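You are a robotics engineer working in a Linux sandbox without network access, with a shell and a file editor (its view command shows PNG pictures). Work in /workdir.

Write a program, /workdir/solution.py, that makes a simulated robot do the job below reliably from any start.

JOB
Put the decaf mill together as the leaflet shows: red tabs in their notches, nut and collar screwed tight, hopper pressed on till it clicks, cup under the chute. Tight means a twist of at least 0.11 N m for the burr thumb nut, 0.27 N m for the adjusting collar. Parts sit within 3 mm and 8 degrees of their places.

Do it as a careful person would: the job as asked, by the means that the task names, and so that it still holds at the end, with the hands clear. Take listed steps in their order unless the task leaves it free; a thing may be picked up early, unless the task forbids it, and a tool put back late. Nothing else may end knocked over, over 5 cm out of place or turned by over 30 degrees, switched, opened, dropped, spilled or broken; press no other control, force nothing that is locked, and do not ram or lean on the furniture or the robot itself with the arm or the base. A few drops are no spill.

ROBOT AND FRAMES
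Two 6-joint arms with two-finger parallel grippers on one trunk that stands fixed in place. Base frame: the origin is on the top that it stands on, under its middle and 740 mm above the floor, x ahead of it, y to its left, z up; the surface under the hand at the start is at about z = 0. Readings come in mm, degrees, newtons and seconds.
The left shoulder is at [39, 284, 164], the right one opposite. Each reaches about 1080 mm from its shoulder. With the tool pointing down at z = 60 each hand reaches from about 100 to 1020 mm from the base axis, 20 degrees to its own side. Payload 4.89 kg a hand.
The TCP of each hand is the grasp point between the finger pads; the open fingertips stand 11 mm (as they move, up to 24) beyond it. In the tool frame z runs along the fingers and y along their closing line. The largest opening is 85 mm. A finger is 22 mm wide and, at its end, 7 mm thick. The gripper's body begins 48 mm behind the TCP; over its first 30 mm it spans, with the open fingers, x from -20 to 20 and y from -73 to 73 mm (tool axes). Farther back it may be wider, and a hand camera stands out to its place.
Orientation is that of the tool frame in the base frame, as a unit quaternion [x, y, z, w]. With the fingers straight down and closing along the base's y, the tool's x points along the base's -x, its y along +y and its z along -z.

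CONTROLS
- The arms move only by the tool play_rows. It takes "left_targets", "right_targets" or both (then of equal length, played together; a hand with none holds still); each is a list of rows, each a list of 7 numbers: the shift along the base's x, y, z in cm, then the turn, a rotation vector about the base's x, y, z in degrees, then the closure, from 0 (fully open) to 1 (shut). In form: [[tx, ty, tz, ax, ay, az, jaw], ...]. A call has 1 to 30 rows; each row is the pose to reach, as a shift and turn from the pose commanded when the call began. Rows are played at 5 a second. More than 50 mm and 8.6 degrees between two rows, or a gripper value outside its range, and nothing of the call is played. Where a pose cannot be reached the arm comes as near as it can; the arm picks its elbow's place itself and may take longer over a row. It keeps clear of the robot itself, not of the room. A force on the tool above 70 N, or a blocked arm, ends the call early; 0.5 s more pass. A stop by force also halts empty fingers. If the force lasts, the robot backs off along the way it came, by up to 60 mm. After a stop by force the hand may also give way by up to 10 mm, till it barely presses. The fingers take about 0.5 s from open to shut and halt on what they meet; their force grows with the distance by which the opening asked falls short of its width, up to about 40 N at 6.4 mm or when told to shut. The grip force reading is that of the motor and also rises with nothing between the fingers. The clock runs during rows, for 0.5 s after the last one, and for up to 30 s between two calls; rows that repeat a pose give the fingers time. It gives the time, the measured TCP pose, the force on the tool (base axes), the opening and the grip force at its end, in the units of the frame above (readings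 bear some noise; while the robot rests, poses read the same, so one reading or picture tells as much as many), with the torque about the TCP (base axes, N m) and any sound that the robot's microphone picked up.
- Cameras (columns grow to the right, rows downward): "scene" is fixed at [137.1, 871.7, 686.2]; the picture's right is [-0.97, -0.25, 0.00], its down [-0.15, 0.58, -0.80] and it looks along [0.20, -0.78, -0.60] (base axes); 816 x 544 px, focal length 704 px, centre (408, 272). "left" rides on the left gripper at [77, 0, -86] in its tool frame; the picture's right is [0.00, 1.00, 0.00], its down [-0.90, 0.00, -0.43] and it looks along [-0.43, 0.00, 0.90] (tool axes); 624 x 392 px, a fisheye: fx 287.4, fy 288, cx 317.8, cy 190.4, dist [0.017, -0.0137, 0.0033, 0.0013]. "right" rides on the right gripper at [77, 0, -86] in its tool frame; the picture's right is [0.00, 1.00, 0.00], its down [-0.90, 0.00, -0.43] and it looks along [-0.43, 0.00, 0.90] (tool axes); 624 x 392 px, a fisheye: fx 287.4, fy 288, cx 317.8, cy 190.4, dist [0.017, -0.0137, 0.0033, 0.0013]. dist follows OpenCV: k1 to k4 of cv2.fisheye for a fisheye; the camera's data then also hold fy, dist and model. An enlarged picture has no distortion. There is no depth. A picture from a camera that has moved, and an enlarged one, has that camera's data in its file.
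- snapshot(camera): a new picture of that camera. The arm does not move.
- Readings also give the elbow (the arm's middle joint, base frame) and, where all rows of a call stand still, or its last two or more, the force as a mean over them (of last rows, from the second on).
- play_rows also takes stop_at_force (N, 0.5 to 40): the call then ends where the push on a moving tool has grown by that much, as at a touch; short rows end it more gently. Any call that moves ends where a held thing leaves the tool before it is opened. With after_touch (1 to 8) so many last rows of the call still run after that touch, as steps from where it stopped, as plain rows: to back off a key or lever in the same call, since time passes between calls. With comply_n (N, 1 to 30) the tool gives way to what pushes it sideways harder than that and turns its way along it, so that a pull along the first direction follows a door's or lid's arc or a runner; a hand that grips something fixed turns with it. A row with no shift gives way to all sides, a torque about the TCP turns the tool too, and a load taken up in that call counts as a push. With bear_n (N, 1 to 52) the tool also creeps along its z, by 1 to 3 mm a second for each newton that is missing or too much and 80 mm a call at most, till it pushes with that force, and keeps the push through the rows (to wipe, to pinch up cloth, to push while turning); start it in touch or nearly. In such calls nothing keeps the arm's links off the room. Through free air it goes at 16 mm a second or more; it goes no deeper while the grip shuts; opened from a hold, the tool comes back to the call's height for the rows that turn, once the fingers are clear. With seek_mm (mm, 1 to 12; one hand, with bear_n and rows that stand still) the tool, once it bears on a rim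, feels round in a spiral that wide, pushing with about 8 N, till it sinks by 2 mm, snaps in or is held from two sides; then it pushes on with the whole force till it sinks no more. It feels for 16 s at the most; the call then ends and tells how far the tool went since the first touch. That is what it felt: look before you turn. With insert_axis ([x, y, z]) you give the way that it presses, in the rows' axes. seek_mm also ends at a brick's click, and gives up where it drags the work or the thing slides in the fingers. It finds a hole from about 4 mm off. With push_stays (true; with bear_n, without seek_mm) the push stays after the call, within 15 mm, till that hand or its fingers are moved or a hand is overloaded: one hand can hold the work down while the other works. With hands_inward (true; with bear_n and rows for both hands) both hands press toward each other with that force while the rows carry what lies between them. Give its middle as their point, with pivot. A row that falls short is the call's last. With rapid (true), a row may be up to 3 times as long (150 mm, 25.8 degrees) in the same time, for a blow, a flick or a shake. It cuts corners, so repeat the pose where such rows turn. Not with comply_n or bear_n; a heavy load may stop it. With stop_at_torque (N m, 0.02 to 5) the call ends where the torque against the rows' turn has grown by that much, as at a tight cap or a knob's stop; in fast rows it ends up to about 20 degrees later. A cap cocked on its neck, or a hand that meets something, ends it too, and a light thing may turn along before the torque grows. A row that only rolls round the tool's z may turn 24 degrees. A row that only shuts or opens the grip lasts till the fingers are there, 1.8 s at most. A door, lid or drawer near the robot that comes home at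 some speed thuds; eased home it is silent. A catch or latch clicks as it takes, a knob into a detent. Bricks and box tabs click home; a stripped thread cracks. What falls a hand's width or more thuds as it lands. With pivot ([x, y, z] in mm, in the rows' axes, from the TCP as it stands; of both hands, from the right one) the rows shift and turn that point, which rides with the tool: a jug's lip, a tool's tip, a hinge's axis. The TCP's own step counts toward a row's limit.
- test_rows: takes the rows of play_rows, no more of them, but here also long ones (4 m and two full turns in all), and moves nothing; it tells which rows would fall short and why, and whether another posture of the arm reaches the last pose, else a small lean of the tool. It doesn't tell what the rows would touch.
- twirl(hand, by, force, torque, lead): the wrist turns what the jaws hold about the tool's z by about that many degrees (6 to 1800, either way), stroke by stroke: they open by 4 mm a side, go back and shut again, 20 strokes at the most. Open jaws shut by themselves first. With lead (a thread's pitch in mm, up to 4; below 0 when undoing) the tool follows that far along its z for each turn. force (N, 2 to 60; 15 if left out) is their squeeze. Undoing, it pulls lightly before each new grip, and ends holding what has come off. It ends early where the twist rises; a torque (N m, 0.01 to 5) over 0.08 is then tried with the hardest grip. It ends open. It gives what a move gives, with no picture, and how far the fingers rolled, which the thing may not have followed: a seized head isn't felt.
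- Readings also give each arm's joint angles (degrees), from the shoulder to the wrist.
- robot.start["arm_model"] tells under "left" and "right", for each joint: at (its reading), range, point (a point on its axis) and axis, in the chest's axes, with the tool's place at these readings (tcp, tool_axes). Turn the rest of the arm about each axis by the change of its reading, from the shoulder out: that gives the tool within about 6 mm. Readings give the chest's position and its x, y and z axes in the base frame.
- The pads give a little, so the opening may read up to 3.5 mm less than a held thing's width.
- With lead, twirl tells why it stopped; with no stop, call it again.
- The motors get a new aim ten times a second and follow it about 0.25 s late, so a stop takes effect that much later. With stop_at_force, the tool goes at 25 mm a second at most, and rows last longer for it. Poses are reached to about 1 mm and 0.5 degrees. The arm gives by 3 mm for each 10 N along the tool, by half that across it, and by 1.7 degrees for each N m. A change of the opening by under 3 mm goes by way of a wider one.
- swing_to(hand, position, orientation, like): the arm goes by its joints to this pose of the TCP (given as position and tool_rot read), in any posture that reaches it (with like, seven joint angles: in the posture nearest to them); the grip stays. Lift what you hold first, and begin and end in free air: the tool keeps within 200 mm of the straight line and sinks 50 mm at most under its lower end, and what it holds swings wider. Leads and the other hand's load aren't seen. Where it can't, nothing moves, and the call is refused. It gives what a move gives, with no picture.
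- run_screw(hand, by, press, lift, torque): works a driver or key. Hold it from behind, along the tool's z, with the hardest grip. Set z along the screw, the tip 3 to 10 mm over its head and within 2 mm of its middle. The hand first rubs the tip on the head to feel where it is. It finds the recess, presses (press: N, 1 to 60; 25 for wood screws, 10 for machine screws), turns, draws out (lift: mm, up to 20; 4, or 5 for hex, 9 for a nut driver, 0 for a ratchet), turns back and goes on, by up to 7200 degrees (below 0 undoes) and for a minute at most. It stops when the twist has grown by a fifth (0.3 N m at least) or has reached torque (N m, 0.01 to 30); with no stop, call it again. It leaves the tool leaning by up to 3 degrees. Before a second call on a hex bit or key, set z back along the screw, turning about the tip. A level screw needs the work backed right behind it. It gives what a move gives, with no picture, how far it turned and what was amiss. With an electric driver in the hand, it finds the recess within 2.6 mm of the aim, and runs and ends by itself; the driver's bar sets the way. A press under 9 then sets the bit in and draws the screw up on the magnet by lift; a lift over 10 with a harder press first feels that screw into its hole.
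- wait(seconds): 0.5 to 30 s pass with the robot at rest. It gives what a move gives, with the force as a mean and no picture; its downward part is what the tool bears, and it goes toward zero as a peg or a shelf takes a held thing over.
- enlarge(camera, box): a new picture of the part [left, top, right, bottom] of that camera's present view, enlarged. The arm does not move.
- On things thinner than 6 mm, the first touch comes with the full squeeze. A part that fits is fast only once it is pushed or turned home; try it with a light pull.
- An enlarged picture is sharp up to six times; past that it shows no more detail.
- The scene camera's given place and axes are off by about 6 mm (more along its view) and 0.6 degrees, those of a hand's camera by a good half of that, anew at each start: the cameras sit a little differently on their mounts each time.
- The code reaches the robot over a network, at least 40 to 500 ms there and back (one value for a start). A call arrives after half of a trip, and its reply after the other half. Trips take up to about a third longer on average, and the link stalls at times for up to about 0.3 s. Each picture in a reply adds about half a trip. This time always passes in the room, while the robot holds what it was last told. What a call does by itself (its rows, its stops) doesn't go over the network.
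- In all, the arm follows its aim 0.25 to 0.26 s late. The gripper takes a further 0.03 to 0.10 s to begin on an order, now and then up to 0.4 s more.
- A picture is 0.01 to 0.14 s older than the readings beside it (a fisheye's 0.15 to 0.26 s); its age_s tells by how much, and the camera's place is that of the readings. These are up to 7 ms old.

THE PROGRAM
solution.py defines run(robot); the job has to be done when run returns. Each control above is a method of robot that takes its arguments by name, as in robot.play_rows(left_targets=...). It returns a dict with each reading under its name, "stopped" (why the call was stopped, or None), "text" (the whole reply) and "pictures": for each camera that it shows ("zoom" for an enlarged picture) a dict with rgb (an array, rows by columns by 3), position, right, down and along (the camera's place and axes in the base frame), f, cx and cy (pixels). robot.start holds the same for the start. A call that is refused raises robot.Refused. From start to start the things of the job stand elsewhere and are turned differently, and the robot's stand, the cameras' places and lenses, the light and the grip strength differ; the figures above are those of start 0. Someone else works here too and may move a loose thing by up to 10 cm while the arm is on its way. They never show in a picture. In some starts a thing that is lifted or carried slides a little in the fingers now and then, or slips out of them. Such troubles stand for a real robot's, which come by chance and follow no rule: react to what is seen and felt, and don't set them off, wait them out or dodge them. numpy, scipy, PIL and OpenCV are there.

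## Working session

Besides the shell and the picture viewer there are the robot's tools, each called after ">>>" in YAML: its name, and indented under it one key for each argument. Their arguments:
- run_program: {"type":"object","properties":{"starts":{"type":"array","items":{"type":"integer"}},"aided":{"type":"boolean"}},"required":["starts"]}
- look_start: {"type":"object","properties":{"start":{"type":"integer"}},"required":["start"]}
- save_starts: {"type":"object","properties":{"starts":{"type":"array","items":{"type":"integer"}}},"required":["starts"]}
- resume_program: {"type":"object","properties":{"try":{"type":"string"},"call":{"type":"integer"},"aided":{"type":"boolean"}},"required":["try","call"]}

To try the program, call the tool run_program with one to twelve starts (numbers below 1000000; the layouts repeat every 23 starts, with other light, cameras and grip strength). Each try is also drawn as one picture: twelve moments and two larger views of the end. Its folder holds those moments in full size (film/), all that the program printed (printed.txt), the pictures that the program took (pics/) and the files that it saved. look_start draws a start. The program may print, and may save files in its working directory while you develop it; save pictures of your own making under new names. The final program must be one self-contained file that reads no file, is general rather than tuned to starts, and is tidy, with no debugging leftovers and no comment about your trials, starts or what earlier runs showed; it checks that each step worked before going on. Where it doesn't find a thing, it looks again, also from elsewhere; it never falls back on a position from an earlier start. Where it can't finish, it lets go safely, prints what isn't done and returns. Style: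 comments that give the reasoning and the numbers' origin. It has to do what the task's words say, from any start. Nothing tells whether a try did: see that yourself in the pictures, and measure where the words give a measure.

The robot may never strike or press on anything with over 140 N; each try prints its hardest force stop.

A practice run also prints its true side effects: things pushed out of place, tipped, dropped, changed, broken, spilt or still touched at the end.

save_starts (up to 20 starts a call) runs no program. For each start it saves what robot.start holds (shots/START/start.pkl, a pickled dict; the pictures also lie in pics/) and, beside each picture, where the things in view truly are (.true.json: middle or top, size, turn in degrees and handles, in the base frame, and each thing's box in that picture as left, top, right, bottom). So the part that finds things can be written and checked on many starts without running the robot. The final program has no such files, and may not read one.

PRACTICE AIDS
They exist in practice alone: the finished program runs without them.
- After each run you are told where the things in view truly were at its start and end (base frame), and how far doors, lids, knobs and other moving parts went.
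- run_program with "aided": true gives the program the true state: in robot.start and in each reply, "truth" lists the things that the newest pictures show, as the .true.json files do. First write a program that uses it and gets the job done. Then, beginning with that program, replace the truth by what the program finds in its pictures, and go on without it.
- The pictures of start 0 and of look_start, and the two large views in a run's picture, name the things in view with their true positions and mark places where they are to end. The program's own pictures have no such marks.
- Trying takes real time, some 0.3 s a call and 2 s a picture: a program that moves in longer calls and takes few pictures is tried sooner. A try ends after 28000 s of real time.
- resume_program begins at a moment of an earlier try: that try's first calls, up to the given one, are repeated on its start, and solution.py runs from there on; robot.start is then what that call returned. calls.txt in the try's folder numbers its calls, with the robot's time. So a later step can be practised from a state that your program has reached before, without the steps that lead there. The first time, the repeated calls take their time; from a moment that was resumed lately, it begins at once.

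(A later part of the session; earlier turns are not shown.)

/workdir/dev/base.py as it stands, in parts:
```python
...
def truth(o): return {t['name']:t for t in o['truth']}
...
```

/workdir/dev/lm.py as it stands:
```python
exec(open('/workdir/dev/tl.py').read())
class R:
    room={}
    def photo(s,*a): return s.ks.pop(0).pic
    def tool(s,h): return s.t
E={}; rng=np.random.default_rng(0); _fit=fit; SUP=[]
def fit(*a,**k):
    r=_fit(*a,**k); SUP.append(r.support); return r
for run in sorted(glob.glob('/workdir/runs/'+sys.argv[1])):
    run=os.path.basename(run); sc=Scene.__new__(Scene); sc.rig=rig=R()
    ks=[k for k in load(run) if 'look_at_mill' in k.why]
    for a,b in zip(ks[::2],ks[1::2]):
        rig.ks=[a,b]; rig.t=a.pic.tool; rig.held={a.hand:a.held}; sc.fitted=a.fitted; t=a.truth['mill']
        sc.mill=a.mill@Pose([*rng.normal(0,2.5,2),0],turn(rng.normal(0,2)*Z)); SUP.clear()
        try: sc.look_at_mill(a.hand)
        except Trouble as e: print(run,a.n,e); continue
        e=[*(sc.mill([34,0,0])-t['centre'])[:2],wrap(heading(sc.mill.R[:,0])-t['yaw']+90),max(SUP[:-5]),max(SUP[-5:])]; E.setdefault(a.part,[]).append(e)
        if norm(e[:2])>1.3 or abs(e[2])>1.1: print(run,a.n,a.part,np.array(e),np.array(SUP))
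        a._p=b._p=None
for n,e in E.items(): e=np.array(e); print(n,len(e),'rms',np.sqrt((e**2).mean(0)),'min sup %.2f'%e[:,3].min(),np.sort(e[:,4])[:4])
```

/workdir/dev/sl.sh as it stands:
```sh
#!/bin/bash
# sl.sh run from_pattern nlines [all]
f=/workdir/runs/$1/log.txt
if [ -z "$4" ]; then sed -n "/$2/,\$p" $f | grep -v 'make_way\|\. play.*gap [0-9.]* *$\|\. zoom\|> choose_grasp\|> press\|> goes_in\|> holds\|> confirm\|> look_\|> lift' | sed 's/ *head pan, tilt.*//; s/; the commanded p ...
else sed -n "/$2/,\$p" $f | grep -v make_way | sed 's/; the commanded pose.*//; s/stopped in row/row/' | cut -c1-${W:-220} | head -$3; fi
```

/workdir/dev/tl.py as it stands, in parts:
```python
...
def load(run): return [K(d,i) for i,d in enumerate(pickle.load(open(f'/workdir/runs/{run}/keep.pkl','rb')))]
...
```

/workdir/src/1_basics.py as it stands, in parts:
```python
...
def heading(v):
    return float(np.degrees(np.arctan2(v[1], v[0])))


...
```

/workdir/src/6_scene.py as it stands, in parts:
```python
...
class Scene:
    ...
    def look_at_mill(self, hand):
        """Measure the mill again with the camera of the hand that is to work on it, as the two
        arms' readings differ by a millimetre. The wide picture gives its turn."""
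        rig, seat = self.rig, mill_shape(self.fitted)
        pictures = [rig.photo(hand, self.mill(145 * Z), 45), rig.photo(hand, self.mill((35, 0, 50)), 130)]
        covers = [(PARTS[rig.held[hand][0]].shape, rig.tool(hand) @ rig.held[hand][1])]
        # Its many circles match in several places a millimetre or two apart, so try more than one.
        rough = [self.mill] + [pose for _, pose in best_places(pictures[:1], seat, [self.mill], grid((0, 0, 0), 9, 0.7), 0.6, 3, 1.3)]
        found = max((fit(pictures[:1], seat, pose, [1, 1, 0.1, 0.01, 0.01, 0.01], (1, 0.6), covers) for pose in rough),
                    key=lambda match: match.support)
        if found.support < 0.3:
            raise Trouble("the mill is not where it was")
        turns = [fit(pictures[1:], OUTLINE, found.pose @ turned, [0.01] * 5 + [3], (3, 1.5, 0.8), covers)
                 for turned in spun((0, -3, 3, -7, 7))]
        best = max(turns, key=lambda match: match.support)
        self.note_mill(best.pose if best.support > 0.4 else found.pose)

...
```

```bash
cd /workdir; cat src/3_vision.py src/3b_search.py; cat dev/trace.py; cat dev/sum.py dev/sub.py
```

```text
# ---------------------------------------------------------------------------------------------
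# Seeing: the edges of a shape are laid over enlarged pictures and moved till they match.
# ---------------------------------------------------------------------------------------------

def camera_pose(data):
    axes = np.column_stack([data["right"], data["down"], data["along"]])
    return Pose(data["position"], Rotation.from_matrix(axes).as_matrix())


class Picture:
    """An enlarged picture of a hand camera: a plain pinhole view."""

    def __init__(self, data, hand, mounts, tool, gap):
        self.hand, self.mounts, self.tool, self.gap = hand, mounts, tool, gap
        self.stated = camera_pose(data)
        self.f = data["f"]
        self.centre = np.array([data["cx"], data["cy"]]) - 0.5  # array indices count pixel middles
        self.rgb = np.asarray(data["rgb"])[..., :3]
        self.size = np.array(self.rgb.shape[1::-1])
        self.open = np.ones(self.rgb.shape[:2], np.uint8)  # 0 where known things block the view
        self._slopes, self.fields = (None, None), {}

    def blank(self, points):
        """Leave out of searches the part of the picture that these points span."""
        pixels, depth = self.project(points)
        if np.any(depth > 20):
            cv2.fillConvexPoly(self.open, cv2.convexHull(np.clip(pixels[depth > 20], -9000, 9000).astype(np.int32)), 0)
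            self.fields = {}

    @property
    def eye(self):
        return self.stated @ self.mounts[self.hand]

    def project(self, points):
        """Pixels and depths of points of the base frame."""
        q = self.eye.inverse()(points)
        depth = np.maximum(q[..., 2], 1.0)
        return self.centre + self.f * q[..., :2] / depth[..., None], depth

    def shows(self, points, margin=4):
        pixels, depth = self.project(points)
        inside = (depth > 30) & np.all((pixels > margin) & (pixels < self.size - margin), axis=-1)
        local = self.tool.inverse()
        return inside & ~hidden_by(finger_boxes(self.gap), local(points), local(self.eye.p))

    def colours(self, points):
        return sample(self.rgb, self.project(points)[0]).astype(float)

    def slopes(self, sigma):
        """Gradients (x and y of each colour), scaled so that a clean edge reads as its step.

        They are of the logarithm, so that edges count alike on black and on white parts and in
        any light; the 25 added keeps the grain of the darkest pixels from counting."""
        soft = cv2.GaussianBlur(np.log(self.rgb.astype(np.float32) + 25), (0, 0), sigma)
        return [cv2.Sobel(soft, -1, 1 - k, k, scale=np.hypot(sigma, 1.0) * np.sqrt(2 * np.pi) / 8) for k in (0, 1)]

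    def contrast(self, pixels, normals, blur):
        """How strong an edge runs square to `normals` at `pixels`; slanting ones count less."""
        sigma = 2 ** (round(2 * np.log2(max(blur, 1.0))) / 2)
        if self._slopes[0] != sigma:  # they are large: keep one set, as integers
            self._slopes = sigma, [(4096 * slope).astype(np.int16) for slope in self.slopes(sigma)]
        gx, gy = (sample(slope, pixels) / np.float32(4096) for slope in self._slopes[1])
        nx, ny = (normals[..., k, None].astype(np.float32) for k in (0, 1))
        across = np.sqrt(np.mean((gx * nx + gy * ny) ** 2, axis=-1))
        along = np.sqrt(np.mean((gy * nx - gx * ny) ** 2, axis=-1))
        return np.maximum(across - 0.7 * along, 0)


def sample(image, pixels):
    flat = np.asarray(pixels, np.float32).reshape(-1, 2)
    rows = np.resize(flat, (-(-len(flat) // 512) or 1, 512, 2))  # remap wants a 2-D map
    values = cv2.remap(image, rows, None, cv2.INTER_LINEAR, borderMode=cv2.BORDER_REPLICATE)
    return values.reshape(-1, *image.shape[2:])[:len(flat)].reshape(np.shape(pixels)[:-1] + image.shape[2:])


def hidden_by(boxes, points, eye):
    """Which points have one of the boxes (low corner, high corner) between them and the eye."""
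    hidden = np.zeros(np.shape(points)[:-1], bool)
    rays = eye - points
    rays = np.where(np.abs(rays) < 1e-6, 1e-6, rays)
    for low, high in boxes:
        a, b = (low - points) / rays, (high - points) / rays
        enter, leave = np.minimum(a, b).max(axis=-1), np.maximum(a, b).min(axis=-1)
        hidden |= (leave > np.maximum(enter, 0)) & (enter < 1)
    return hidden


def visible_edges(picture, shape, pose, covers=()):
    """The shape's edge points that the picture shows: places, pixel normals, edge numbers."""
    eye = picture.eye.p
    points, tangents, numbers = shape.edges(pose.inverse()(eye))
    points, tangents = pose(points), tangents @ pose.R.T
    keep = picture.shows(points)
    for cover, place in covers:
        keep &= ~cover.hides(place.inverse()(points), place.inverse()(eye))
    points, tangents = points[keep], tangents[keep]
    along = unit(picture.project(points + 0.1 * tangents)[0] - picture.project(points)[0])
    return points, along[:, ::-1] * [1, -1], numbers[keep]


FAINT = 0.06  # an edge of this contrast (6 % in brightness) counts half


class Match:
    """For each visible edge point of a shape, the three best picture edges within `reach` mm."""

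    def __init__(self, picture, shape, pose, reach, covers=()):
        self.picture, self.sure = picture, False
        points, self.normals, self.numbers = visible_edges(picture, shape, pose, covers)
        self.local = pose.inverse()(points)
        self.pixels, depth = picture.project(points)
        self.grain = float(np.mean(depth)) / picture.f if len(depth) else 1.0  # mm a pixel
        span = max(reach / self.grain, 2.5)
        steps = np.linspace(-span, span, 21)
        across = self.normals[:, None]
        strength = np.zeros((0, len(steps)))
        if len(points):
            strength = picture.contrast(self.pixels[:, None] + steps[:, None] * across, across, span / 7)
        before, here, after = strength[:, :-2], strength[:, 1:-1], strength[:, 2:]
        peaks = np.where((here > before) & (here >= after), here, 0)
        between = 0.5 * (after - before) / np.maximum(2 * here - before - after, 1e-6)
        places = steps[1:-1] + np.clip(between, -1, 1) * (steps[1] - steps[0])
        best = np.argsort(-peaks, axis=1)[:, :3]
        peaks = np.take_along_axis(peaks, best, 1)
        self.offsets = np.take_along_axis(places, best, 1)
        self.trust = peaks ** 2 / (peaks ** 2 + FAINT ** 2) * np.sqrt(peaks / (peaks[:, :1] + 1e-6))

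    def misfit(self, pose, slack):
        """Each point's way (mm) to its likeliest edge, the weight of that, and how it moves."""
        points = pose(self.local)
        pixels, depth = self.picture.project(points)
        moved = np.sum((pixels - self.pixels) * self.normals, axis=1)
        gaps = (self.offsets - moved[:, None]) * self.grain
        width = np.inf if self.sure else max(slack, 0.8 * self.grain)
        weights = self.trust * np.exp(-0.5 * (gaps / width) ** 2)
        rows, best = np.arange(len(gaps)), weights.argmax(axis=1)
        outward = np.sum((pixels - self.picture.centre) * self.normals, axis=1) / self.picture.f
        slope = np.column_stack([self.normals, -outward]) @ self.picture.eye.R.T
        slope *= (self.grain * self.picture.f / depth)[:, None]
        return gaps[rows, best], weights[rows, best], points, slope

    def settled(self, pose):
        """Keep only the edges that `pose` matches, and hold to them however the pose changes."""
        gaps, weights, points, _ = self.misfit(pose, 0.2)
        self.pixels, self.sure = self.picture.project(points)[0], True
        self.offsets, self.trust = gaps[:, None] / self.grain, weights[:, None]
        return self


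class Fit:
    """A fitted pose, and the share of the shape's edges that the pictures bear out."""

    def __init__(self, shape, pose, matches):
        self.pose, self.matches = pose, matches
        shares = np.concatenate([m.misfit(pose, 0.25)[1] for m in matches])
        self.support = float(shares.sum() / (len(shares) + 5))
        self.merit = float(np.sum(shares - 1.15 * shape.clear))  # to rank poses by: missing edges cost


def improve(matches, pose, prior, spread, slack, with_mount=False):
    """One Gauss-Newton step. `spread` is how far the pose may be off `prior` beforehand: mm along
    its own x, y, z, then degrees about them. With `with_mount` the camera's mount is fitted too;
    the task says that it is off by some 3 mm, more along the view, and 0.35 degrees."""
    mounts, hand = matches[0].picture.mounts, matches[0].picture.hand
    stiffness = 1 / np.array([*spread, 2.5, 2.5, 6, 0.35, 0.35, 0.35], float) ** 2
    off = [(pose.p - prior.p) @ pose.R, turn_of(prior.R.T @ pose.R), mounts[hand].p, turn_of(mounts[hand].R)]
    normal, pull = np.diag(stiffness), -stiffness * np.concatenate(off)
    for match in matches:
        gaps, weights, points, slope = match.misfit(pose, slack)
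        rows = np.hstack([sign * way @ frame.R for frame, sign in ((pose, 1), (match.picture.eye, -with_mount))
                          for way in (slope, np.radians(np.cross(points - frame.p, slope)))])
        # Neighbouring points err alike: a picture is worth about 60 independent ones.
        weights = weights * min(1, 60 / max(len(gaps), 1)) / max(slack, match.grain) ** 2
        normal += rows.T @ (rows * weights[:, None])
        pull += rows.T @ (gaps * weights)
    step = np.linalg.solve(normal, pull)
    if with_mount:
        mounts[hand] = mounts[hand] @ Pose(step[6:9], turn(step[9:]))
    return pose @ Pose(step[:3], turn(step[3:6]))


def fit(pictures, shape, pose, spread, reaches=(2.4, 1.2, 0.6), covers=(), prior=None):
    """Robust least squares from `pose`, searching ever nearer to the edges."""
    prior = prior or pose
    for reach in reaches:
        matches = [Match(p, shape, pose, reach, covers) for p in pictures]
        for slack in reach * np.array([0.6, 0.5, 0.4, 0.3, 0.3]):
            pose = improve(matches, pose, prior, spread, slack)
    return Fit(shape, pose, matches)


NO_EDGE = np.array([128, 128, 0], np.float32)  # fields are kept as bytes: 127 times the value, plus this


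def edge_field(picture, blur):
    """Edge directions as doubled-angle vectors of length 0 to 1, spread over `blur` pixels, and
    a third layer that is 0 where the view is blocked. Clutter cancels out in such a field."""
    level = int(round(2 * np.log2(max(blur, 1.5))))
    if 0 not in picture.fields:
        gx, gy = picture.slopes(1.4)
        strength = np.mean(gx * gx + gy * gy, axis=-1, keepdims=True) + FAINT ** 2
        sharp = np.dstack([np.mean(gx * gx - gy * gy, axis=-1), np.mean(2 * gx * gy, axis=-1)]) / strength
        picture.fields[0] = sharp.astype(np.float16)
    if level not in picture.fields:
        sigma, open_ = 2 ** (level / 2), picture.open[..., None].astype(np.float32)
        field = cv2.GaussianBlur(picture.fields[0] * open_, (0, 0), sigma) * np.float32(np.hypot(1, sigma / 1.5))
        field /= np.sqrt(0.5 + np.sum(field ** 2, axis=-1, keepdims=True))
        picture.fields[level] = np.round(127 * np.dstack([field * open_, open_]) + NO_EDGE).astype(np.uint8)
    return picture.fields[level]


def scan(pictures, shape, R, places, slack):
    """How well (-1 to 1) the pictures bear out the shape, turned by R, at each of many places."""
    total, seen = np.zeros((2, len(places)))
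    tiles = (places[:, :2] - places[:, :2].min(axis=0)) // 170 @ [1, 100]
    for picture in pictures:
        eye = picture.eye
        pixels, depths = picture.project(places + R[:, 2] * shape.height / 2)
        spare = 0.7 * shape.span * picture.f / depths[:, None]
        in_view = np.all((pixels > -spare) & (pixels < picture.size + spare), axis=1) & (depths > 60)
        for tile in np.unique(tiles[in_view]):  # within a tile the shape looks much the same
            here = np.flatnonzero(in_view & (tiles == tile))
            pose = eye.inverse() @ Pose(places[here].mean(axis=0), R)  # in the camera's frame
            points, tangents, _ = shape.edges(pose.inverse().p, 72)
            if len(points) < 8:
                continue
            points, tangents = pose(points), tangents @ pose.R.T
            tx, ty = unit(tangents[:, :2] * points[:, 2:] - points[:, :2] * tangents[:, 2:]).T
            shifts = (eye.inverse()(places[here]) - pose.p).astype(np.float32)
            x, y, z = (shifts[:, k, None] + points[:, k].astype(np.float32) for k in range(3))
            scale, centre = np.float32(picture.f) / np.maximum(z, 30), picture.centre.astype(np.float32)
            field = edge_field(picture, slack * picture.f / np.median(depths[in_view]))
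            read = cv2.remap(field, x * scale + centre[0], y * scale + centre[1], cv2.INTER_LINEAR,
                             borderValue=NO_EDGE.tolist())
            weights = np.zeros((len(points), 3, 2), np.float32)
            weights[:, 0, 0], weights[:, 1, 0], weights[:, 2, 1] = ty * ty - tx * tx, -2 * tx * ty, 1
            sums = read.reshape(len(here), -1).astype(np.float32) @ weights.reshape(-1, 2) - NO_EDGE @ weights.sum(axis=0)
            sums /= 127 * len(points)
            total[here] += sums[:, 0]
            seen[here] += sums[:, 1]
    return total / (seen + 0.4)  # what is hardly in view cannot score high


def grid(middle, reach, step):
    """Places on a level grid, up to `reach` (one number, or one for x and one for y) from the middle."""
    xs, ys = (step * np.arange(-(r // step), r // step + 1) for r in np.broadcast_to(reach, 2))
    return np.array([(x, y, 0) for x in xs for y in ys], float) + middle


def directions(tilts, apart):
    """Unit vectors at these angles from the vertical, some `apart` degrees from each other."""
    return [axis for tilt in np.radians(tilts)
            for axis in circle(np.sin(tilt), np.cos(tilt), max(round(360 * np.sin(tilt) / apart), 1))]


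def spun(yaws):
    return [Pose(R=turn(yaw * Z)) for yaw in yaws]


def best_places(pictures, shape, stances, places, slack, count=1, apart=20, bonus=None):
    """Scores and poses of the best matches of a shape, put in each stance (a pose) at each place.

    They are `apart` in mm, a right angle between the axes counting as 40 mm; `bonus` adds to a score."""
    scores, poses = [], []
    for stance in stances:
        edges = scan(pictures, shape, stance.R, places + stance.p, slack)
        top = np.argsort(-edges)[:len(places) // 30 + 5]
        scores.append(edges[top] + (bonus(stance.R, places[top] + stance.p) if bonus else 0))
        poses += [(stance, place) for place in places[top]]
    scores, found = np.concatenate(scores), []
    marks = np.array([(*place[:2], *(28 * stance.axis)) for stance, place in poses])
    while len(found) < count and scores.max() > -1:
        k = scores.argmax()
        found.append((float(scores[k]), poses[k][0].shifted(poses[k][1])))
        scores[np.linalg.norm(marks - marks[k], axis=1) < apart] = -1
    return found


def pin_down(pictures, shape, pose, covers):
    """From a match that is some 2 mm and 7 degrees off to a close fit."""
    middle = pose(Z * shape.height / 2)
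    stances = [pose.turned(pose.R @ swing(Z, axis) @ pose.R.T, middle) for axis in directions((0, 3.5, 7), 3.6)]
    cube = np.vstack([grid(z * Z, 2.1, 1) for z in (-1.5, 0, 1.5)])
    return fit(pictures, shape, best_places(pictures, shape, stances, cube, 0.65)[0][1], [2, 2, 2, 5, 5, 0.01],
               covers=covers)


def tone(rgb):
    """Lightness and warmth (red against blue), as logarithms: a camera's cast only shifts them."""
    logs = np.log(np.asarray(rgb, np.float32) + 25)
    return np.stack([logs.mean(axis=-1), logs[..., 0] - logs[..., 2]], axis=-1)



import pickle,os,json,glob,sys,time,functools,traceback
np.set_printoptions(precision=1,suppress=True,linewidth=200)
SHORT={'decaf mill':'mill','grounds sweeper':'sweeper','cone burr':'cone','burr thumb nut':'nut','ring burr':'ring','adjusting collar':'collar','hopper seal':'seal','small hopper':'hopper','small hopper lid':'lid','grounds cup':'cup','mill leaflet':'leaflet','mill parts board':'b1','mill fittings board':'b2'}
TR=dict(n=0,depth=0,truth={},stack=[],keep=[],clock=0,job=None)
LOG=open('log.txt','w')
def log(*a): print(f"{TR['n']:4d} {TR['clock']:6.1f} "+'  '*TR['depth']+' '.join(map(str,a)),file=LOG,flush=True)
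def flat(o):
    if isinstance(o,Pose): return ('P',o.p,o.R)
    if isinstance(o,Block): return ('B',flat(o.local),o.half,o.round)
    if isinstance(o,Grasp): return ('G',flat(vars(o)))
    if isinstance(o,dict): return {k:flat(v) for k,v in o.items() if k!='rgb'}
    if isinstance(o,list): return [flat(v) for v in o]
    if isinstance(o,tuple): return ('T',[flat(v) for v in o])
    return o
def unflat(o):
    if isinstance(o,tuple):
        if o[0]=='P': return Pose(o[1],o[2])
        if o[0]=='T': return tuple(unflat(v) for v in o[1])
        if o[0]=='G': g=Grasp.__new__(Grasp); vars(g).update(unflat(o[1])); return g
        b=Block.__new__(Block); b.local,b.half,b.round=unflat(o[1]),o[2],o[3]; return b
    if isinstance(o,dict): return {k:unflat(v) for k,v in o.items()}
    if isinstance(o,list): return [unflat(v) for v in o]
    return o
class Tracing:
    def __init__(s,robot): s.r,s.start,s.Refused=robot,robot.start,robot.Refused; s.seen(robot.start)
    def seen(s,r):
        TR['clock']=r.get('clock',TR['clock'])
        for t in r.get('truth') or []:
            if t['name'] in SHORT:
                n=SHORT[t['name']]; o=TR['truth'].get(n); j=TR['job']
                if o and j and norm(np.subtract(o['centre'],t['centre']))>5 and not (n==TR.get('part') and j.handled): log('!! MOVED',n,o['centre'],'->',t['centre'],'since',o['n'])
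                TR['truth'][n]=dict(t,n=TR['n'])
    def __getattr__(s,k):
        f=getattr(s.r,k)
        def g(**a):
            try: r=f(**a)
            except s.Refused as e: log('!! REFUSED',k,e); raise
            TR['n']+=1; s.seen(r)
            if k=='test_rows': log('. test',r['text'][:300].replace('\n',' | '))
            elif k!='enlarge' and not(k=='wait' and a['seconds']==.5 and not r.get('heard') and not r['stopped']):
                h='left' if 'left_targets' in a or a.get('hand')=='left' else 'right' if k!='wait' else (TR['job'].hand or 'right')
                rows=a.get(h+'_targets',[]); opt={x:y for x,y in a.items() if 'targets' not in x and x not in('hand','insert_axis')}
                ex=[l for l in r['text'].split('\n') if not l.startswith(('left_','right_','chest','clock','truth','stopped','pictures','The ')) and l.strip() and 'joints allow' not in l and 'head pan' not in l]
                log('.',k[:5],h[0],len(rows),opt or '','p',np.array(r[h+'_position']),'F',np.array(r[h+'_force']),'gap',r[h+'_finger_gap'],'STOP '+r['stopped'] if r['stopped'] else '',' | '.join(ex)[:260])
            return r
        return g
def versus(name,pose):
    t=TR['truth'].get(name)
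    s=f'{name} foot {pose.p} tilt {angle(pose.axis,Z):.1f}'
    if name=='mill':
        s=f'mill {pose.p} head {heading(pose.R[:,0]):.1f}'
        return s+(f" err {(pose([34,0,0])-t['centre'])[:2]} dyaw {wrap(heading(pose.R[:,0])-t['yaw']+90):.1f}" if t else '')
    if t: s+=f" err {pose(PARTS[name].middle)-t['centre']} truetilt {t['tilt']} age {TR['n']-t['n']}"+(f" dyaw {wrap(heading(pose.R[:,1])-t['yaw'],180):.1f}" if name=='ring' else '')
    return s
def traced(cls,name,after=None):
    f=getattr(cls,name)
    @functools.wraps(f)
    def g(self,*a,**k):
        log('>',name,*[x for x in a if isinstance(x,(str,int,float,bool,np.integer))]); TR['depth']+=1; TR['stack'].append(name); t=time.process_time()
        try:
            r=f(self,*a,**k)
            if after: log('=',after(self,r,*a),f'[{time.process_time()-t:.1f}s]')
            return r
        except Trouble as e: log('!! Trouble',e); raise
        finally: TR['depth']-=1; TR['stack'].pop()
    setattr(cls,name,g)
_fit=fit
def fit(pictures,shape,*a,**k):
    r=_fit(pictures,shape,*a,**k); TR.setdefault('fits',[]).append((r.support,r.pose)); return r
def fits():
    s=' '.join(f'{x:.2f}' for x,_ in TR.get('fits',[])[-6:]); TR['fits']=[]; return 'sup '+s
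_enlarge=Rig.enlarge
def enlarge(self,hand,box):
    p=_enlarge(self,hand,box); j=TR['job']
    TR['keep'].append(dict(n=TR['n'],why='/'.join(TR['stack']),part=TR.get('part'),jpg=cv2.imencode('.jpg',p.rgb[:,:,::-1],[1,96])[1],hand=hand,stated=flat(p.stated),f=p.f,centre=p.centre,mounts=flat(p.mounts),tool=flat(p.tool),gap=p.gap,
        joints={h:self.joints(h) for h in HANDS},held=flat(self.held[hand]),mill=flat(j.scene.mill),at=flat(j.scene.at),fitted=list(j.scene.fitted),truth=dict(TR['truth'])))
    log('. zoom',hand[0],len(TR['keep'])-1); return p
Rig.enlarge=enlarge
def held_text(j):
    n,h=j.rig.held[j.hand]; return f'held {h.p} axis {h.axis*100} | '+versus(n,j.rig.tool(j.hand)@h)
traced(Scene,'seek')
traced(Job,'holds',lambda j,r:r)
traced(Job,'goes_in',lambda j,r,n:f'{r} foot {j.foot()}')
traced(Scene,'survey',lambda s,r,*a:'\n'.join([versus('mill',s.mill)+f' boards {len(s.boards)} chances {[p.p for p in r]}']+[' '*24+versus(n,p) for n,p in s.at.items()]))
traced(Scene,'calibrate',lambda s,r,h:f'mount {s.rig.mounts[h].p} {turn_of(s.rig.mounts[h].R)*10}/10 '+versus('mill',s.mill)+' '+fits())
traced(Scene,'examine',lambda s,r,h,n:versus(n,s.at[n])+' '+fits())
traced(Scene,'confirm',lambda s,r,h,n,p:versus(n,s.at[n])+' '+fits())
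traced(Scene,'look_at_mill',lambda s,r,h:versus('mill',s.mill)+' '+fits())
traced(Scene,'look_at_holder',lambda s,r,h:versus('mill',s.mill)+' '+fits())
traced(Rig,'allows',lambda s,r,*a:r)
traced(Scene,'inspect',lambda s,r,h,n:f'{r} '+' '.join(f'{x:.2f}:{(s.place_of(n).inverse()@p).p}/{angle(p.axis,Z):.1f}' for x,p in TR['fits'][-1:])+fits()[:0]+' true '+versus(n,s.place_of(n)))
traced(Scene,'find_on_mill',lambda s,r,n:(versus(n,s.at[n]) if r else 'none')+' '+fits())
traced(Job,'choose_grasp',lambda j,g,*a:f'{g.hand} local {g.local.p} lean {angle(g.local.axis,-Z):.0f} merit {g.merit:.1f}')
traced(Job,'take',lambda j,r,n:held_text(j)+f' misjudged {j.misjudged}')
traced(Job,'look_in_hand',lambda j,r:held_text(j)+' '+fits())
traced(Job,'lower',lambda j,r,*a:f'{r} foot {j.foot()}')
traced(Job,'press',lambda j,r,*a:f'foot {j.foot()}')
traced(Job,'drive_home',lambda j,r,*a:f'foot {j.foot()} latched {j.rig.latched}')
traced(Job,'serve',lambda j,r,*a:f'foot {j.foot()}')
for _n in('lift','let_go','set_down','set_in','recover','click_again'): traced(Job,_n)
for _n in('make_way','withdraw'): traced(Rig,_n)
_mount=Job.mount
def mount(self,name):
    TR['part']=name; tag=f"{name}{TR['n']}"
    if 'rig' in vars(self) and TR['n']:
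        pickle.dump(flat(dict(job={k:v for k,v in vars(self).items() if k not in('rig','scene')},scene={k:v for k,v in vars(self.scene).items() if k!='rig'},
            rig={k:v for k,v in vars(self.rig).items() if k not in('robot','now','random')},n=TR['n'],truth=TR['truth'])),open(f'cp_{tag}.pkl','wb'))
    log('=====',tag); return _mount(self,name)
Job.mount=mount
RESUME=None
def run(robot):
    robot=Tracing(robot)
    if RESUME:
        d=unflat(pickle.load(open(RESUME,'rb'))); job=Job.__new__(Job); vars(job).update(d['job']); rig=job.rig=Rig.__new__(Rig); rig.at_rest=False; rig.latched='hopper' in d['scene']['fitted']; vars(rig).update(d['rig'])
        rig.robot,rig.now,rig.random=robot,robot.start,np.random.default_rng(0); sc=job.scene=Scene.__new__(Scene); vars(sc).update(d['scene']); sc.rig=rig; TR['n']=d['n']; TR['truth']={**d['truth'],**TR['truth']}
    else: job=Job(robot)
    TR['job']=job
    try: job.run()
    except BaseException: log(traceback.format_exc()); raise
    finally: pickle.dump(TR['keep'],open('keep.pkl','wb')); log('END')
import sys,re,glob
# compact summary of trace logs
for run in sys.argv[1:]:
    print('#',run)
    L=open(f'/workdir/runs/{run}/log.txt').read().split('\n')
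    stack=[];line=''
    for l in L:
        m=re.match(r'\s*(\d+)\s+([\d.]+) ( *)(.*)',l)
        if not m: continue
        n,t,ind,s=m.groups(); d=len(ind)//2
        if s.startswith('> '): stack=stack[:d]+[s.split()[1]]; continue
        top=stack[d-1] if 0<d<=len(stack) else ''
        if s.startswith('====='): print(line); line=s[6:]+':'; continue
        if s.startswith('!! Trouble'):
            if not line.endswith(s[11:]+'!'): line+=' !'+s[11:]+'!'
            continue
        if s.startswith('!! '): line+=' '+s[:60]; continue
        if not s.startswith('= '): continue
        e=re.search(r'err \[([^\]]*)\]',s); e=','.join(e.group(1).split()) if e else ''
        sup=re.search(r'sup ([\d. ]*)',s); sup=sup.group(1).split() if sup else []
        if top=='calibrate': line+=f' cal({e} {sup[-1]})'
        elif top=='confirm': line+=f' cf({e} {sup[-1]})'
        elif top=='take': line+=' mj'+','.join(re.search(r'misjudged \[([^\]]*)\]',s).group(1).split())
        elif top in('look_at_mill','look_at_holder'): line+=f' mill({e} {sup[-1]})'
        elif top=='look_in_hand': line+=f' ih({e})'
        elif top=='holds': line+=' holds'+s[2]
        elif top=='goes_in': line+=' in'+s[2]+re.search(r'([-\d.]+) *\]',s).group(1)
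        elif top in('drive_home','serve'): line+=' foot['+','.join(re.search(r'foot \[([^\]]*)\]',s).group(1).split())+']'
        elif top=='inspect': line+=' insp'+s[2]+re.search(r' ([\d.]+):',s).group(1)
        elif top=='allows' and 'False' in s: line+=' NOTALLOWED'
    print(line)
def sub(path,*pairs):
    s=open(path).read()
    for a,b in pairs:
        assert s.count(a)==1,(path,a,s.count(a))
        s=s.replace(a,b)
    open(path,'w').write(s)
def between(path,a,b):
    s=open(path).read(); i=s.index(a); return s[i:s.index(b,i)] if b else s[i:]
```

```bash
cd /workdir; sed -i 's/best.support > 0.4 else found.pose/best.support > 0.25 else found.pose/' src/6_scene.py; time python3 dev/lm.py '02[89]_*' 2>&1 | tail -30; cat dev/tl.py; nproc; free -g
```

```text
029_start61 133 cone [  1.14   7.46 -13.4    0.55   0.1 ] [0.18 0.55 0.4  0.44 0.09 0.04 0.1  0.06 0.05]
sweeper 14 rms [0.32 0.34 0.4  0.71 0.44] min sup 0.52 [0.   0.38 0.39 0.41]
cone 14 rms [0.45 2.03 3.6  0.61 0.43] min sup 0.54 [0.1  0.32 0.34 0.35]
nut 14 rms [0.28 0.39 0.34 0.61 0.44] min sup 0.55 [0.31 0.39 0.39 0.39]
ring 14 rms [0.23 0.32 0.33 0.61 0.47] min sup 0.56 [0.39 0.41 0.42 0.43]
collar 14 rms [0.54 0.43 0.39 0.67 0.44] min sup 0.60 [0.37 0.38 0.4  0.41]
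seal 14 rms [0.46 0.29 0.43 0.65 0.44] min sup 0.40 [0.38 0.4  0.4  0.41]
hopper 14 rms [0.53 0.42 0.34 0.62 0.44] min sup 0.56 [0.31 0.35 0.39 0.39]
lid 14 rms [0.43 0.36 0.39 0.5  0.4 ] min sup 0.45 [0.31 0.33 0.37 0.37]
import sys,glob,json,pickle,time,os,gc
for f in sorted(glob.glob('/workdir/src/[1-7]*.py')): exec(compile(open(f).read(),f,'exec'))
np.set_printoptions(precision=2,suppress=True,linewidth=190)
_t=open('/workdir/dev/trace.py').read(); exec(_t[_t.index('def flat'):_t.index('class Tracing')])
_l=open('/workdir/dev/lib.py').read(); exec(_l[_l.index('def draw'):_l.index('def solve_dims')])
class K:
    def __init__(s,d,i): vars(s).update(d); s.i=i; s.mill=unflat(s.mill); s.at=unflat(s.at); s.held=unflat(s.held); s._p=None
    @property
    def pic(s):
        if s._p is None:
            st=unflat(s.stated); s._p=Picture(dict(rgb=cv2.imdecode(s.jpg,1)[:,:,::-1].copy(),position=st.p,right=st.R[:,0],down=st.R[:,1],along=st.R[:,2],f=s.f,cx=s.centre[0]+.5,cy=s.centre[1]+.5),s.hand,unflat(s.mounts),unflat(s.tool),s.gap)
        return s._p
def load(run): return [K(d,i) for i,d in enumerate(pickle.load(open(f'/workdir/runs/{run}/keep.pkl','rb')))]
def label(im,t): cv2.putText(im,t,(3,14),0,.5,(255,255,0),1); return im
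class FakeRobot:
    start=pickle.load(open('/workdir/shots/14/start.pkl','rb'))
2
               total        used        free      shared  buff/cache   available
Mem:               3           0           3           0           0           3
Swap:              0           0           0
real	1m6.680s
user	1m2.136s
sys	0m3.785s
```

```bash
cd /workdir; W=220 dev/sl.sh 029_start61 '===== cone' 45 | cut -c1-220 | tail -32; python3 dev/sum.py 029_start61
```

```text
 137  239.1     = held [ 1.1 -0.  27.2] axis [  -0.2   -1.  -100. ] | cone foot [323.1  47.2 192.2] tilt 0.8 err [-1.   0.1 -0.8] tt 1 sup 0.65 0.64 0.65 0.64 [0.8s]
 137  239.1   > lower cone 135
 141  250.0         = foot [  0.4  -0.  138.7] [0.0s]
 141  250.0       = True foot [  0.4  -0.  138.7] [0.0s]
 141  250.0     = True foot [  0.4  -0.  138.7] [0.0s]
 141  250.0 > drive_home cone
 141  250.0   = foot [  0.4  -0.  138.7] latched False [0.0s]
 141  250.0 > let_go
 143  252.8 > inspect left cone
 147  256.7   = True 0.56:[0.1 0.1 0.1]/0.4 true cone foot [323.2  45.6 139. ] tilt 0.0 err [0.2 0.6 0. ] tt 0 [0.5s]
 147  256.7 ===== nut147
 147  256.7 > take nut
 147  256.7     = left local [ 5.8  1.5 29.8] lean 28 merit -7.7 [3.8s]
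 147  256.7   > examine left nut
 160  287.7     = nut foot [464.3  48.7   0. ] tilt 0.0 err [ 0.3 -0.3  0.3] tt 0 sup 0.48 0.34 0.49 0.50 0.25 0.49 [8.0s]
 160  287.7     = left local [ 0.   0.  27.5] lean 0 merit 5.9 [0.4s]
 162  298.3   > allows left
 163  298.3     . test every row is in reach
 163  298.3     = True [0.0s]
 166  303.0     = nut foot [464.2  48.9   0. ] tilt 0.0 err [ 0.2 -0.1  0.3] tt 0 sup 0.56 0.48 [0.4s]
 172  309.1   = held [ 0.2  0.  26.6] axis [  -0.5    0.  -100. ] | nut foot [463.9  48.7  -0. ] tilt 0.2 err [-0.1 -0.3  0.3] tt 0 misjudged [-0.4  0.   0.5] [13.5s]
 174  312.6 > set_in nut
 178  315.8     = mill [323.1  45.5  -0. ] head 179.8 err [ 0.1 -0.4] dyaw -0.2 sup 0.52 0.52 0.52 0.52 0.50 0.55 [0.8s]
 181  319.4     = held [ 0.5 -0.2 26.7] axis [  3.2   0.4 -99.9] | nut foot [322.6  43.1 190.4] tilt 2.0 err [-0.6  0.2 -0.3] tt 0 sup 0.50 0.49 0.51 0.40 [0.6s]
 181  319.4   > lower nut 195
 185  326.6         = foot [ -0.2  -0.  164.3] [0.0s]
 186  328.1         . play_ l 5 {'stop_at_force': 4} p [324.3  44.6 190.9] F [ 0.1 -0.4 -0.2] gap 18.0 STOP row 4 (left hand): the force on the tool changed by as much as was asked
 186  328.1         = True [0.0s]
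 186  328.1       = True foot [ -0.2  -0.  164.3] [0.0s]
 186  328.1     = True foot [ -0.2  -0.  164.3] [0.0s]
 186  328.1 > drive_home nut
 187  376.7   . twirl l 0 {'by': 720, 'force': 25, 'torque': 0.17, 'lead': 1.25} p [324.   45.4 187.8] F [-0.7 -1.2  0.9] gap 28.2  fingers rolled: 720.0 | strokes: 6
# 029_start61

sweeper0: cal(0.2,-0.2 0.59) cal(0.2,-0.1 0.61) cf(-0.2,-0.1,-0.1 0.68) mj-0.1,0.,0.1 mill(1.,6.6 0.53) ih(0.1,-0.4,-0.7) inT124.3 foot[-0.5,0.2,124.3] inspT0.75
cone109: cf(-0.1,0.1,0. 0.61) mj-0.6,-0.,0.8 mill(0.2,-0.4 0.58) ih(-1.,0.1,-0.8) inT138.7 foot[0.4,-0.,138.7] inspT0.56
nut147: cf(0.2,-0.1,0.3 0.48) mj-0.4,0.,0.5 mill(0.1,-0.4 0.55) ih(-0.6,0.2,-0.3) holdsT inT164.3 foot[0.1,-0.2,155.4] inspT0.50
ring196: NOTALLOWED cf(0.4,-0.2,-0.2 0.69) mj0.,0.,-0. mill(-0.1,-0.1 0.63) ih(0.1,-0.5,0.) inT131.2 foot[0.,-0.4,131.2] inspT0.78
collar243: cf(0.4,-0.3,-0.2 0.71) mj0.,0.,-0. mill(-0.6,-0.3 0.62) ih(-0.2,0.3,-0.6) holdsT inT133. foot[0.4,-0.8,129.2] inspT0.69
seal286: cf(-0.5,-0.4,-0.5 0.72) mj-0.2,-0.,0.2 mill(-0.6,0.2 0.57) ih(0.,-0.4,-0.3) inT146.5 foot[0.1,-0.2,146.5] inspT0.66
hopper326: cf(-0.,-0.3,0. 0.29) mj-0.7,-0.,1.1 mill(-0.4,0.3 0.61) ih(-2.2,-1.9,2.1) inF168.3 inT159.6 foot[0.8,0.7,158.6]
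lid369: cf(-0.4,0.1,-0.8 0.68) mj-0.8,-0.,1.1 mill(-0.1,0.4 0.43) ih(-0.2,-0.3,-0.9) inT220.9 foot[0.7,0.2,220.9] inspT0.71
cup411: cf(-0.2,-0.1,-0.5 0.64) mj-0.2,-0.,0.3 mill(-0.2,-0.4 0.58) ih(0.6,-0.2,-0.4) ih(0.,0.4,0.3) foot[81.5,0.6,15.5] inspT0.71
```

```bash
cd /workdir; grep -n -E "= mill|mount \[|MOVED" runs/029_start61/log.txt | cut -c1-200 | head; cat > /tmp/a.py <<'E'
exec(open('/workdir/dev/tl.py').read())
ks=load('029_start61')
for k in ks:
    if k.n<140 and ('look_at_mill' in k.why or 'inspect' in k.why): print(k.n,k.why,k.truth['mill'],k.mill.p,heading(k.mill.R[:,0]))
E
python3 /tmp/a.py
```

```text
44:  39   61.7       = mount [-0.7  3.9 -2.4] [-1.8  2.9  0.1]/10 mill [323.2  45.6  -0. ] head 179.7 err [ 0.2 -0.2] dyaw -0.3 sup 0.42 0.56 0.56 0.56 0.36 0.59 [6.4s]
68:  61   99.3       = mount [-3.4 -0.7 -0.9] [-3.  -1.5 -3.5]/10 mill [323.2  45.7  -0. ] head 179.8 err [ 0.2 -0.1] dyaw -0.2 sup 0.51 0.52 0.56 0.56 0.30 0.61 [5.8s]
69:  61   99.3     = mill [323.2  45.7  -0. ] head 179.8 err [ 0.2 -0.1] dyaw -0.2 boards 2 chances [array([311.5, 159.7,   4.8])]
127:  93  168.6     = mill [323.2  45.4  -0. ] head 167.8 err [1.  6.6] dyaw -12.2 sup 0.67 0.66 0.66 0.57 0.45 0.53 [0.5s]
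198: 134  235.6     = mill [323.2  45.6  -0. ] head 179.9 err [ 0.2 -0.4] dyaw -0.1 sup 0.71 0.70 0.70 0.71 0.53 0.58 [0.7s]
270: 178  315.8     = mill [323.1  45.5  -0. ] head 179.8 err [ 0.1 -0.4] dyaw -0.2 sup 0.52 0.52 0.52 0.52 0.50 0.55 [0.8s]
356: 229  542.6     = mill [322.9  45.6  -0. ] head 179.6 err [-0.1 -0.1] dyaw -0.4 sup 0.66 0.66 0.66 0.66 0.53 0.63 [0.5s]
425: 270  607.7     = mill [322.4  45.8  -0. ] head -179.9 err [-0.6 -0.3] dyaw 0.1 sup 0.73 0.73 0.74 0.73 0.57 0.62 [0.9s]
499: 314  734.5     = mill [322.4  45.8  -0. ] head 179.4 err [-0.6  0.2] dyaw -0.6 sup 0.71 0.71 0.46 0.71 0.51 0.57 [1.1s]
564: 351  798.1     = mill [322.6  46.   -0. ] head 179.5 err [-0.4  0.3] dyaw -0.5 sup 0.33 0.33 0.28 0.26 0.52 0.61 [1.2s]
92 set_in/look_at_mill {'name': 'decaf mill', 'centre': [289.0, 46.0, 84.0], 'size': [110.0, 188.0, 167.0], 'yaw': -90.0, 'tilt': 0, 'foot_top_z': [0.0, 167.0], 'n': 92} [323.21  45.74  -0.  ] 179.80554084036257
93 set_in/look_at_mill {'name': 'decaf mill', 'centre': [289.0, 46.0, 84.0], 'size': [110.0, 188.0, 167.0], 'yaw': -90.0, 'tilt': 0, 'foot_top_z': [0.0, 167.0], 'n': 93} [323.21  45.74  -0.  ] 179.80554084036257
109 inspect {'name': 'decaf mill', 'centre': [289.0, 46.0, 84.0], 'size': [110.0, 188.0, 167.0], 'yaw': -90.0, 'tilt': 0, 'foot_top_z': [0.0, 167.0], 'n': 109} [323.21  45.44  -0.  ] 167.77242110253832
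133 set_in/look_at_mill {'name': 'decaf mill', 'centre': [289.0, 46.0, 84.0], 'size': [110.0, 188.0, 167.0], 'yaw': -90.0, 'tilt': 0, 'foot_top_z': [0.0, 167.0], 'n': 133} [323.21  45.44  -0.  ] 167.77242110253832
134 set_in/look_at_mill {'name': 'decaf mill', 'centre': [289.0, 46.0, 84.0], 'size': [110.0, 188.0, 167.0], 'yaw': -90.0, 'tilt': 0, 'foot_top_z': [0.0, 167.0], 'n': 134} [323.21  45.44  -0.  ] 167.77242110253832
```

```bash
cd /workdir; cat dev/ih.py; time python3 dev/ih.py '02[89]_*' 2>&1 | tail -40
```

```text
# in-hand estimates against the truth: ih.py runs_glob part...
exec(open('/workdir/dev/tl.py').read())
names=sys.argv[2:]
class R:
    def photo(s,*a): return s.k.pic
    def tool(s,h): return s.k.pic.tool
    def gap(s,h): return s.k.gap
E={}
for run in sorted(glob.glob('/workdir/runs/'+sys.argv[1])):
    run=os.path.basename(run); job=Job.__new__(Job); job.rig=rig=R()
    for k in load(run):
        if not k.held or k.held[0] not in names or not(k.why=='take' or 'look_in_hand' in k.why): continue
        rig.k=k; job.hand=k.hand; rig.held={k.hand:k.held}; name,held=k.held; part=PARTS[name]; tool=k.pic.tool
        try: seen=job.seen_in_hand()
        except Trouble as e: print(run,k.n,e); continue
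        t=k.truth[name]
        err=lambda h:((tool@h)(part.middle)-t['centre'])@tool.R
        if k.why=='take':
            ray=unit(held(part.middle)-(tool.inverse()(k.pic.eye.p))); mj=ray*np.clip((seen.p-held.p)@ray,-2.5,2.5)
        else:
            E.setdefault(name,[]).append([err(held),err(seen),err(seen.shifted(-mj))])
            if len(names)==1 or norm(err(seen.shifted(-mj)))>1.8: print(run,k.n,name,'grasp',err(held),'seen',err(seen),'corrected',err(seen.shifted(-mj)),'tilt %.1f'%angle((tool@seen).axis,Z),t['tilt'])
        k._p=None
for n,e in E.items(): e=np.array(e); print(n,len(e),'rms grasp/seen/corrected',*np.sqrt((e**2).mean(0)),'mean seen',e[:,1].mean(0))
real	0m1.152s
user	0m1.181s
sys	0m0.179s
```

```bash
cd /workdir; time python3 dev/ih.py '02[89]_*' sweeper cone nut ring collar seal hopper lid cup 2>&1 | tail -40
```

```text
028_start11 97 sweeper grasp [ 0.02 -0.19  0.15] seen [-1.41 -0.35  1.62] corrected [-1.27 -0.34  1.4 ] tilt 0.5 0
029_start58 98 sweeper grasp [ 0.12 -0.21  0.35] seen [-1.4  -0.14  1.6 ] corrected [-1.5  -0.14  1.76] tilt 0.6 0
029_start63 96 sweeper grasp [-0.04  0.51 -0.04] seen [-1.33  0.3   0.52] corrected [-1.71  0.29  1.15] tilt 0.6 0
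sweeper 14 rms grasp/seen/corrected [0.46 0.31 0.4 ] [0.81 0.39 0.95] [0.91 0.39 0.86] mean seen [-0.54 -0.08  0.63]
cone 14 rms grasp/seen/corrected [0.54 0.3  1.2 ] [0.53 0.31 0.79] [0.64 0.31 0.52] mean seen [ 0.08 -0.11  0.35]
nut 14 rms grasp/seen/corrected [0.24 0.27 0.38] [0.54 0.33 1.01] [0.51 0.33 0.73] mean seen [-0.46  0.01  0.72]
ring 14 rms grasp/seen/corrected [0.31 0.31 0.8 ] [0.39 0.25 0.74] [0.39 0.25 0.39] mean seen [ 0.24  0.03 -0.29]
collar 14 rms grasp/seen/corrected [0.41 0.31 0.31] [0.4  0.39 0.66] [0.48 0.39 0.36] mean seen [ 0.13  0.04 -0.36]
seal 14 rms grasp/seen/corrected [0.32 0.25 0.35] [0.29 0.26 0.49] [0.41 0.26 0.26] mean seen [-0.16  0.01  0.02]
hopper 14 rms grasp/seen/corrected [1.25 0.36 1.41] [0.33 0.28 0.75] [0.43 0.28 0.55] mean seen [ 0.09 -0.05  0.35]
lid 14 rms grasp/seen/corrected [0.4  0.21 0.9 ] [0.54 0.25 1.25] [0.47 0.26 0.67] mean seen [-0.41 -0.    1.04]
cup 30 rms grasp/seen/corrected [0.65 0.3  0.4 ] [0.4  0.32 0.66] [0.53 0.32 0.4 ] mean seen [-0.19  0.02  0.34]
real	2m30.015s
user	2m21.628s
sys	0m7.800s
```

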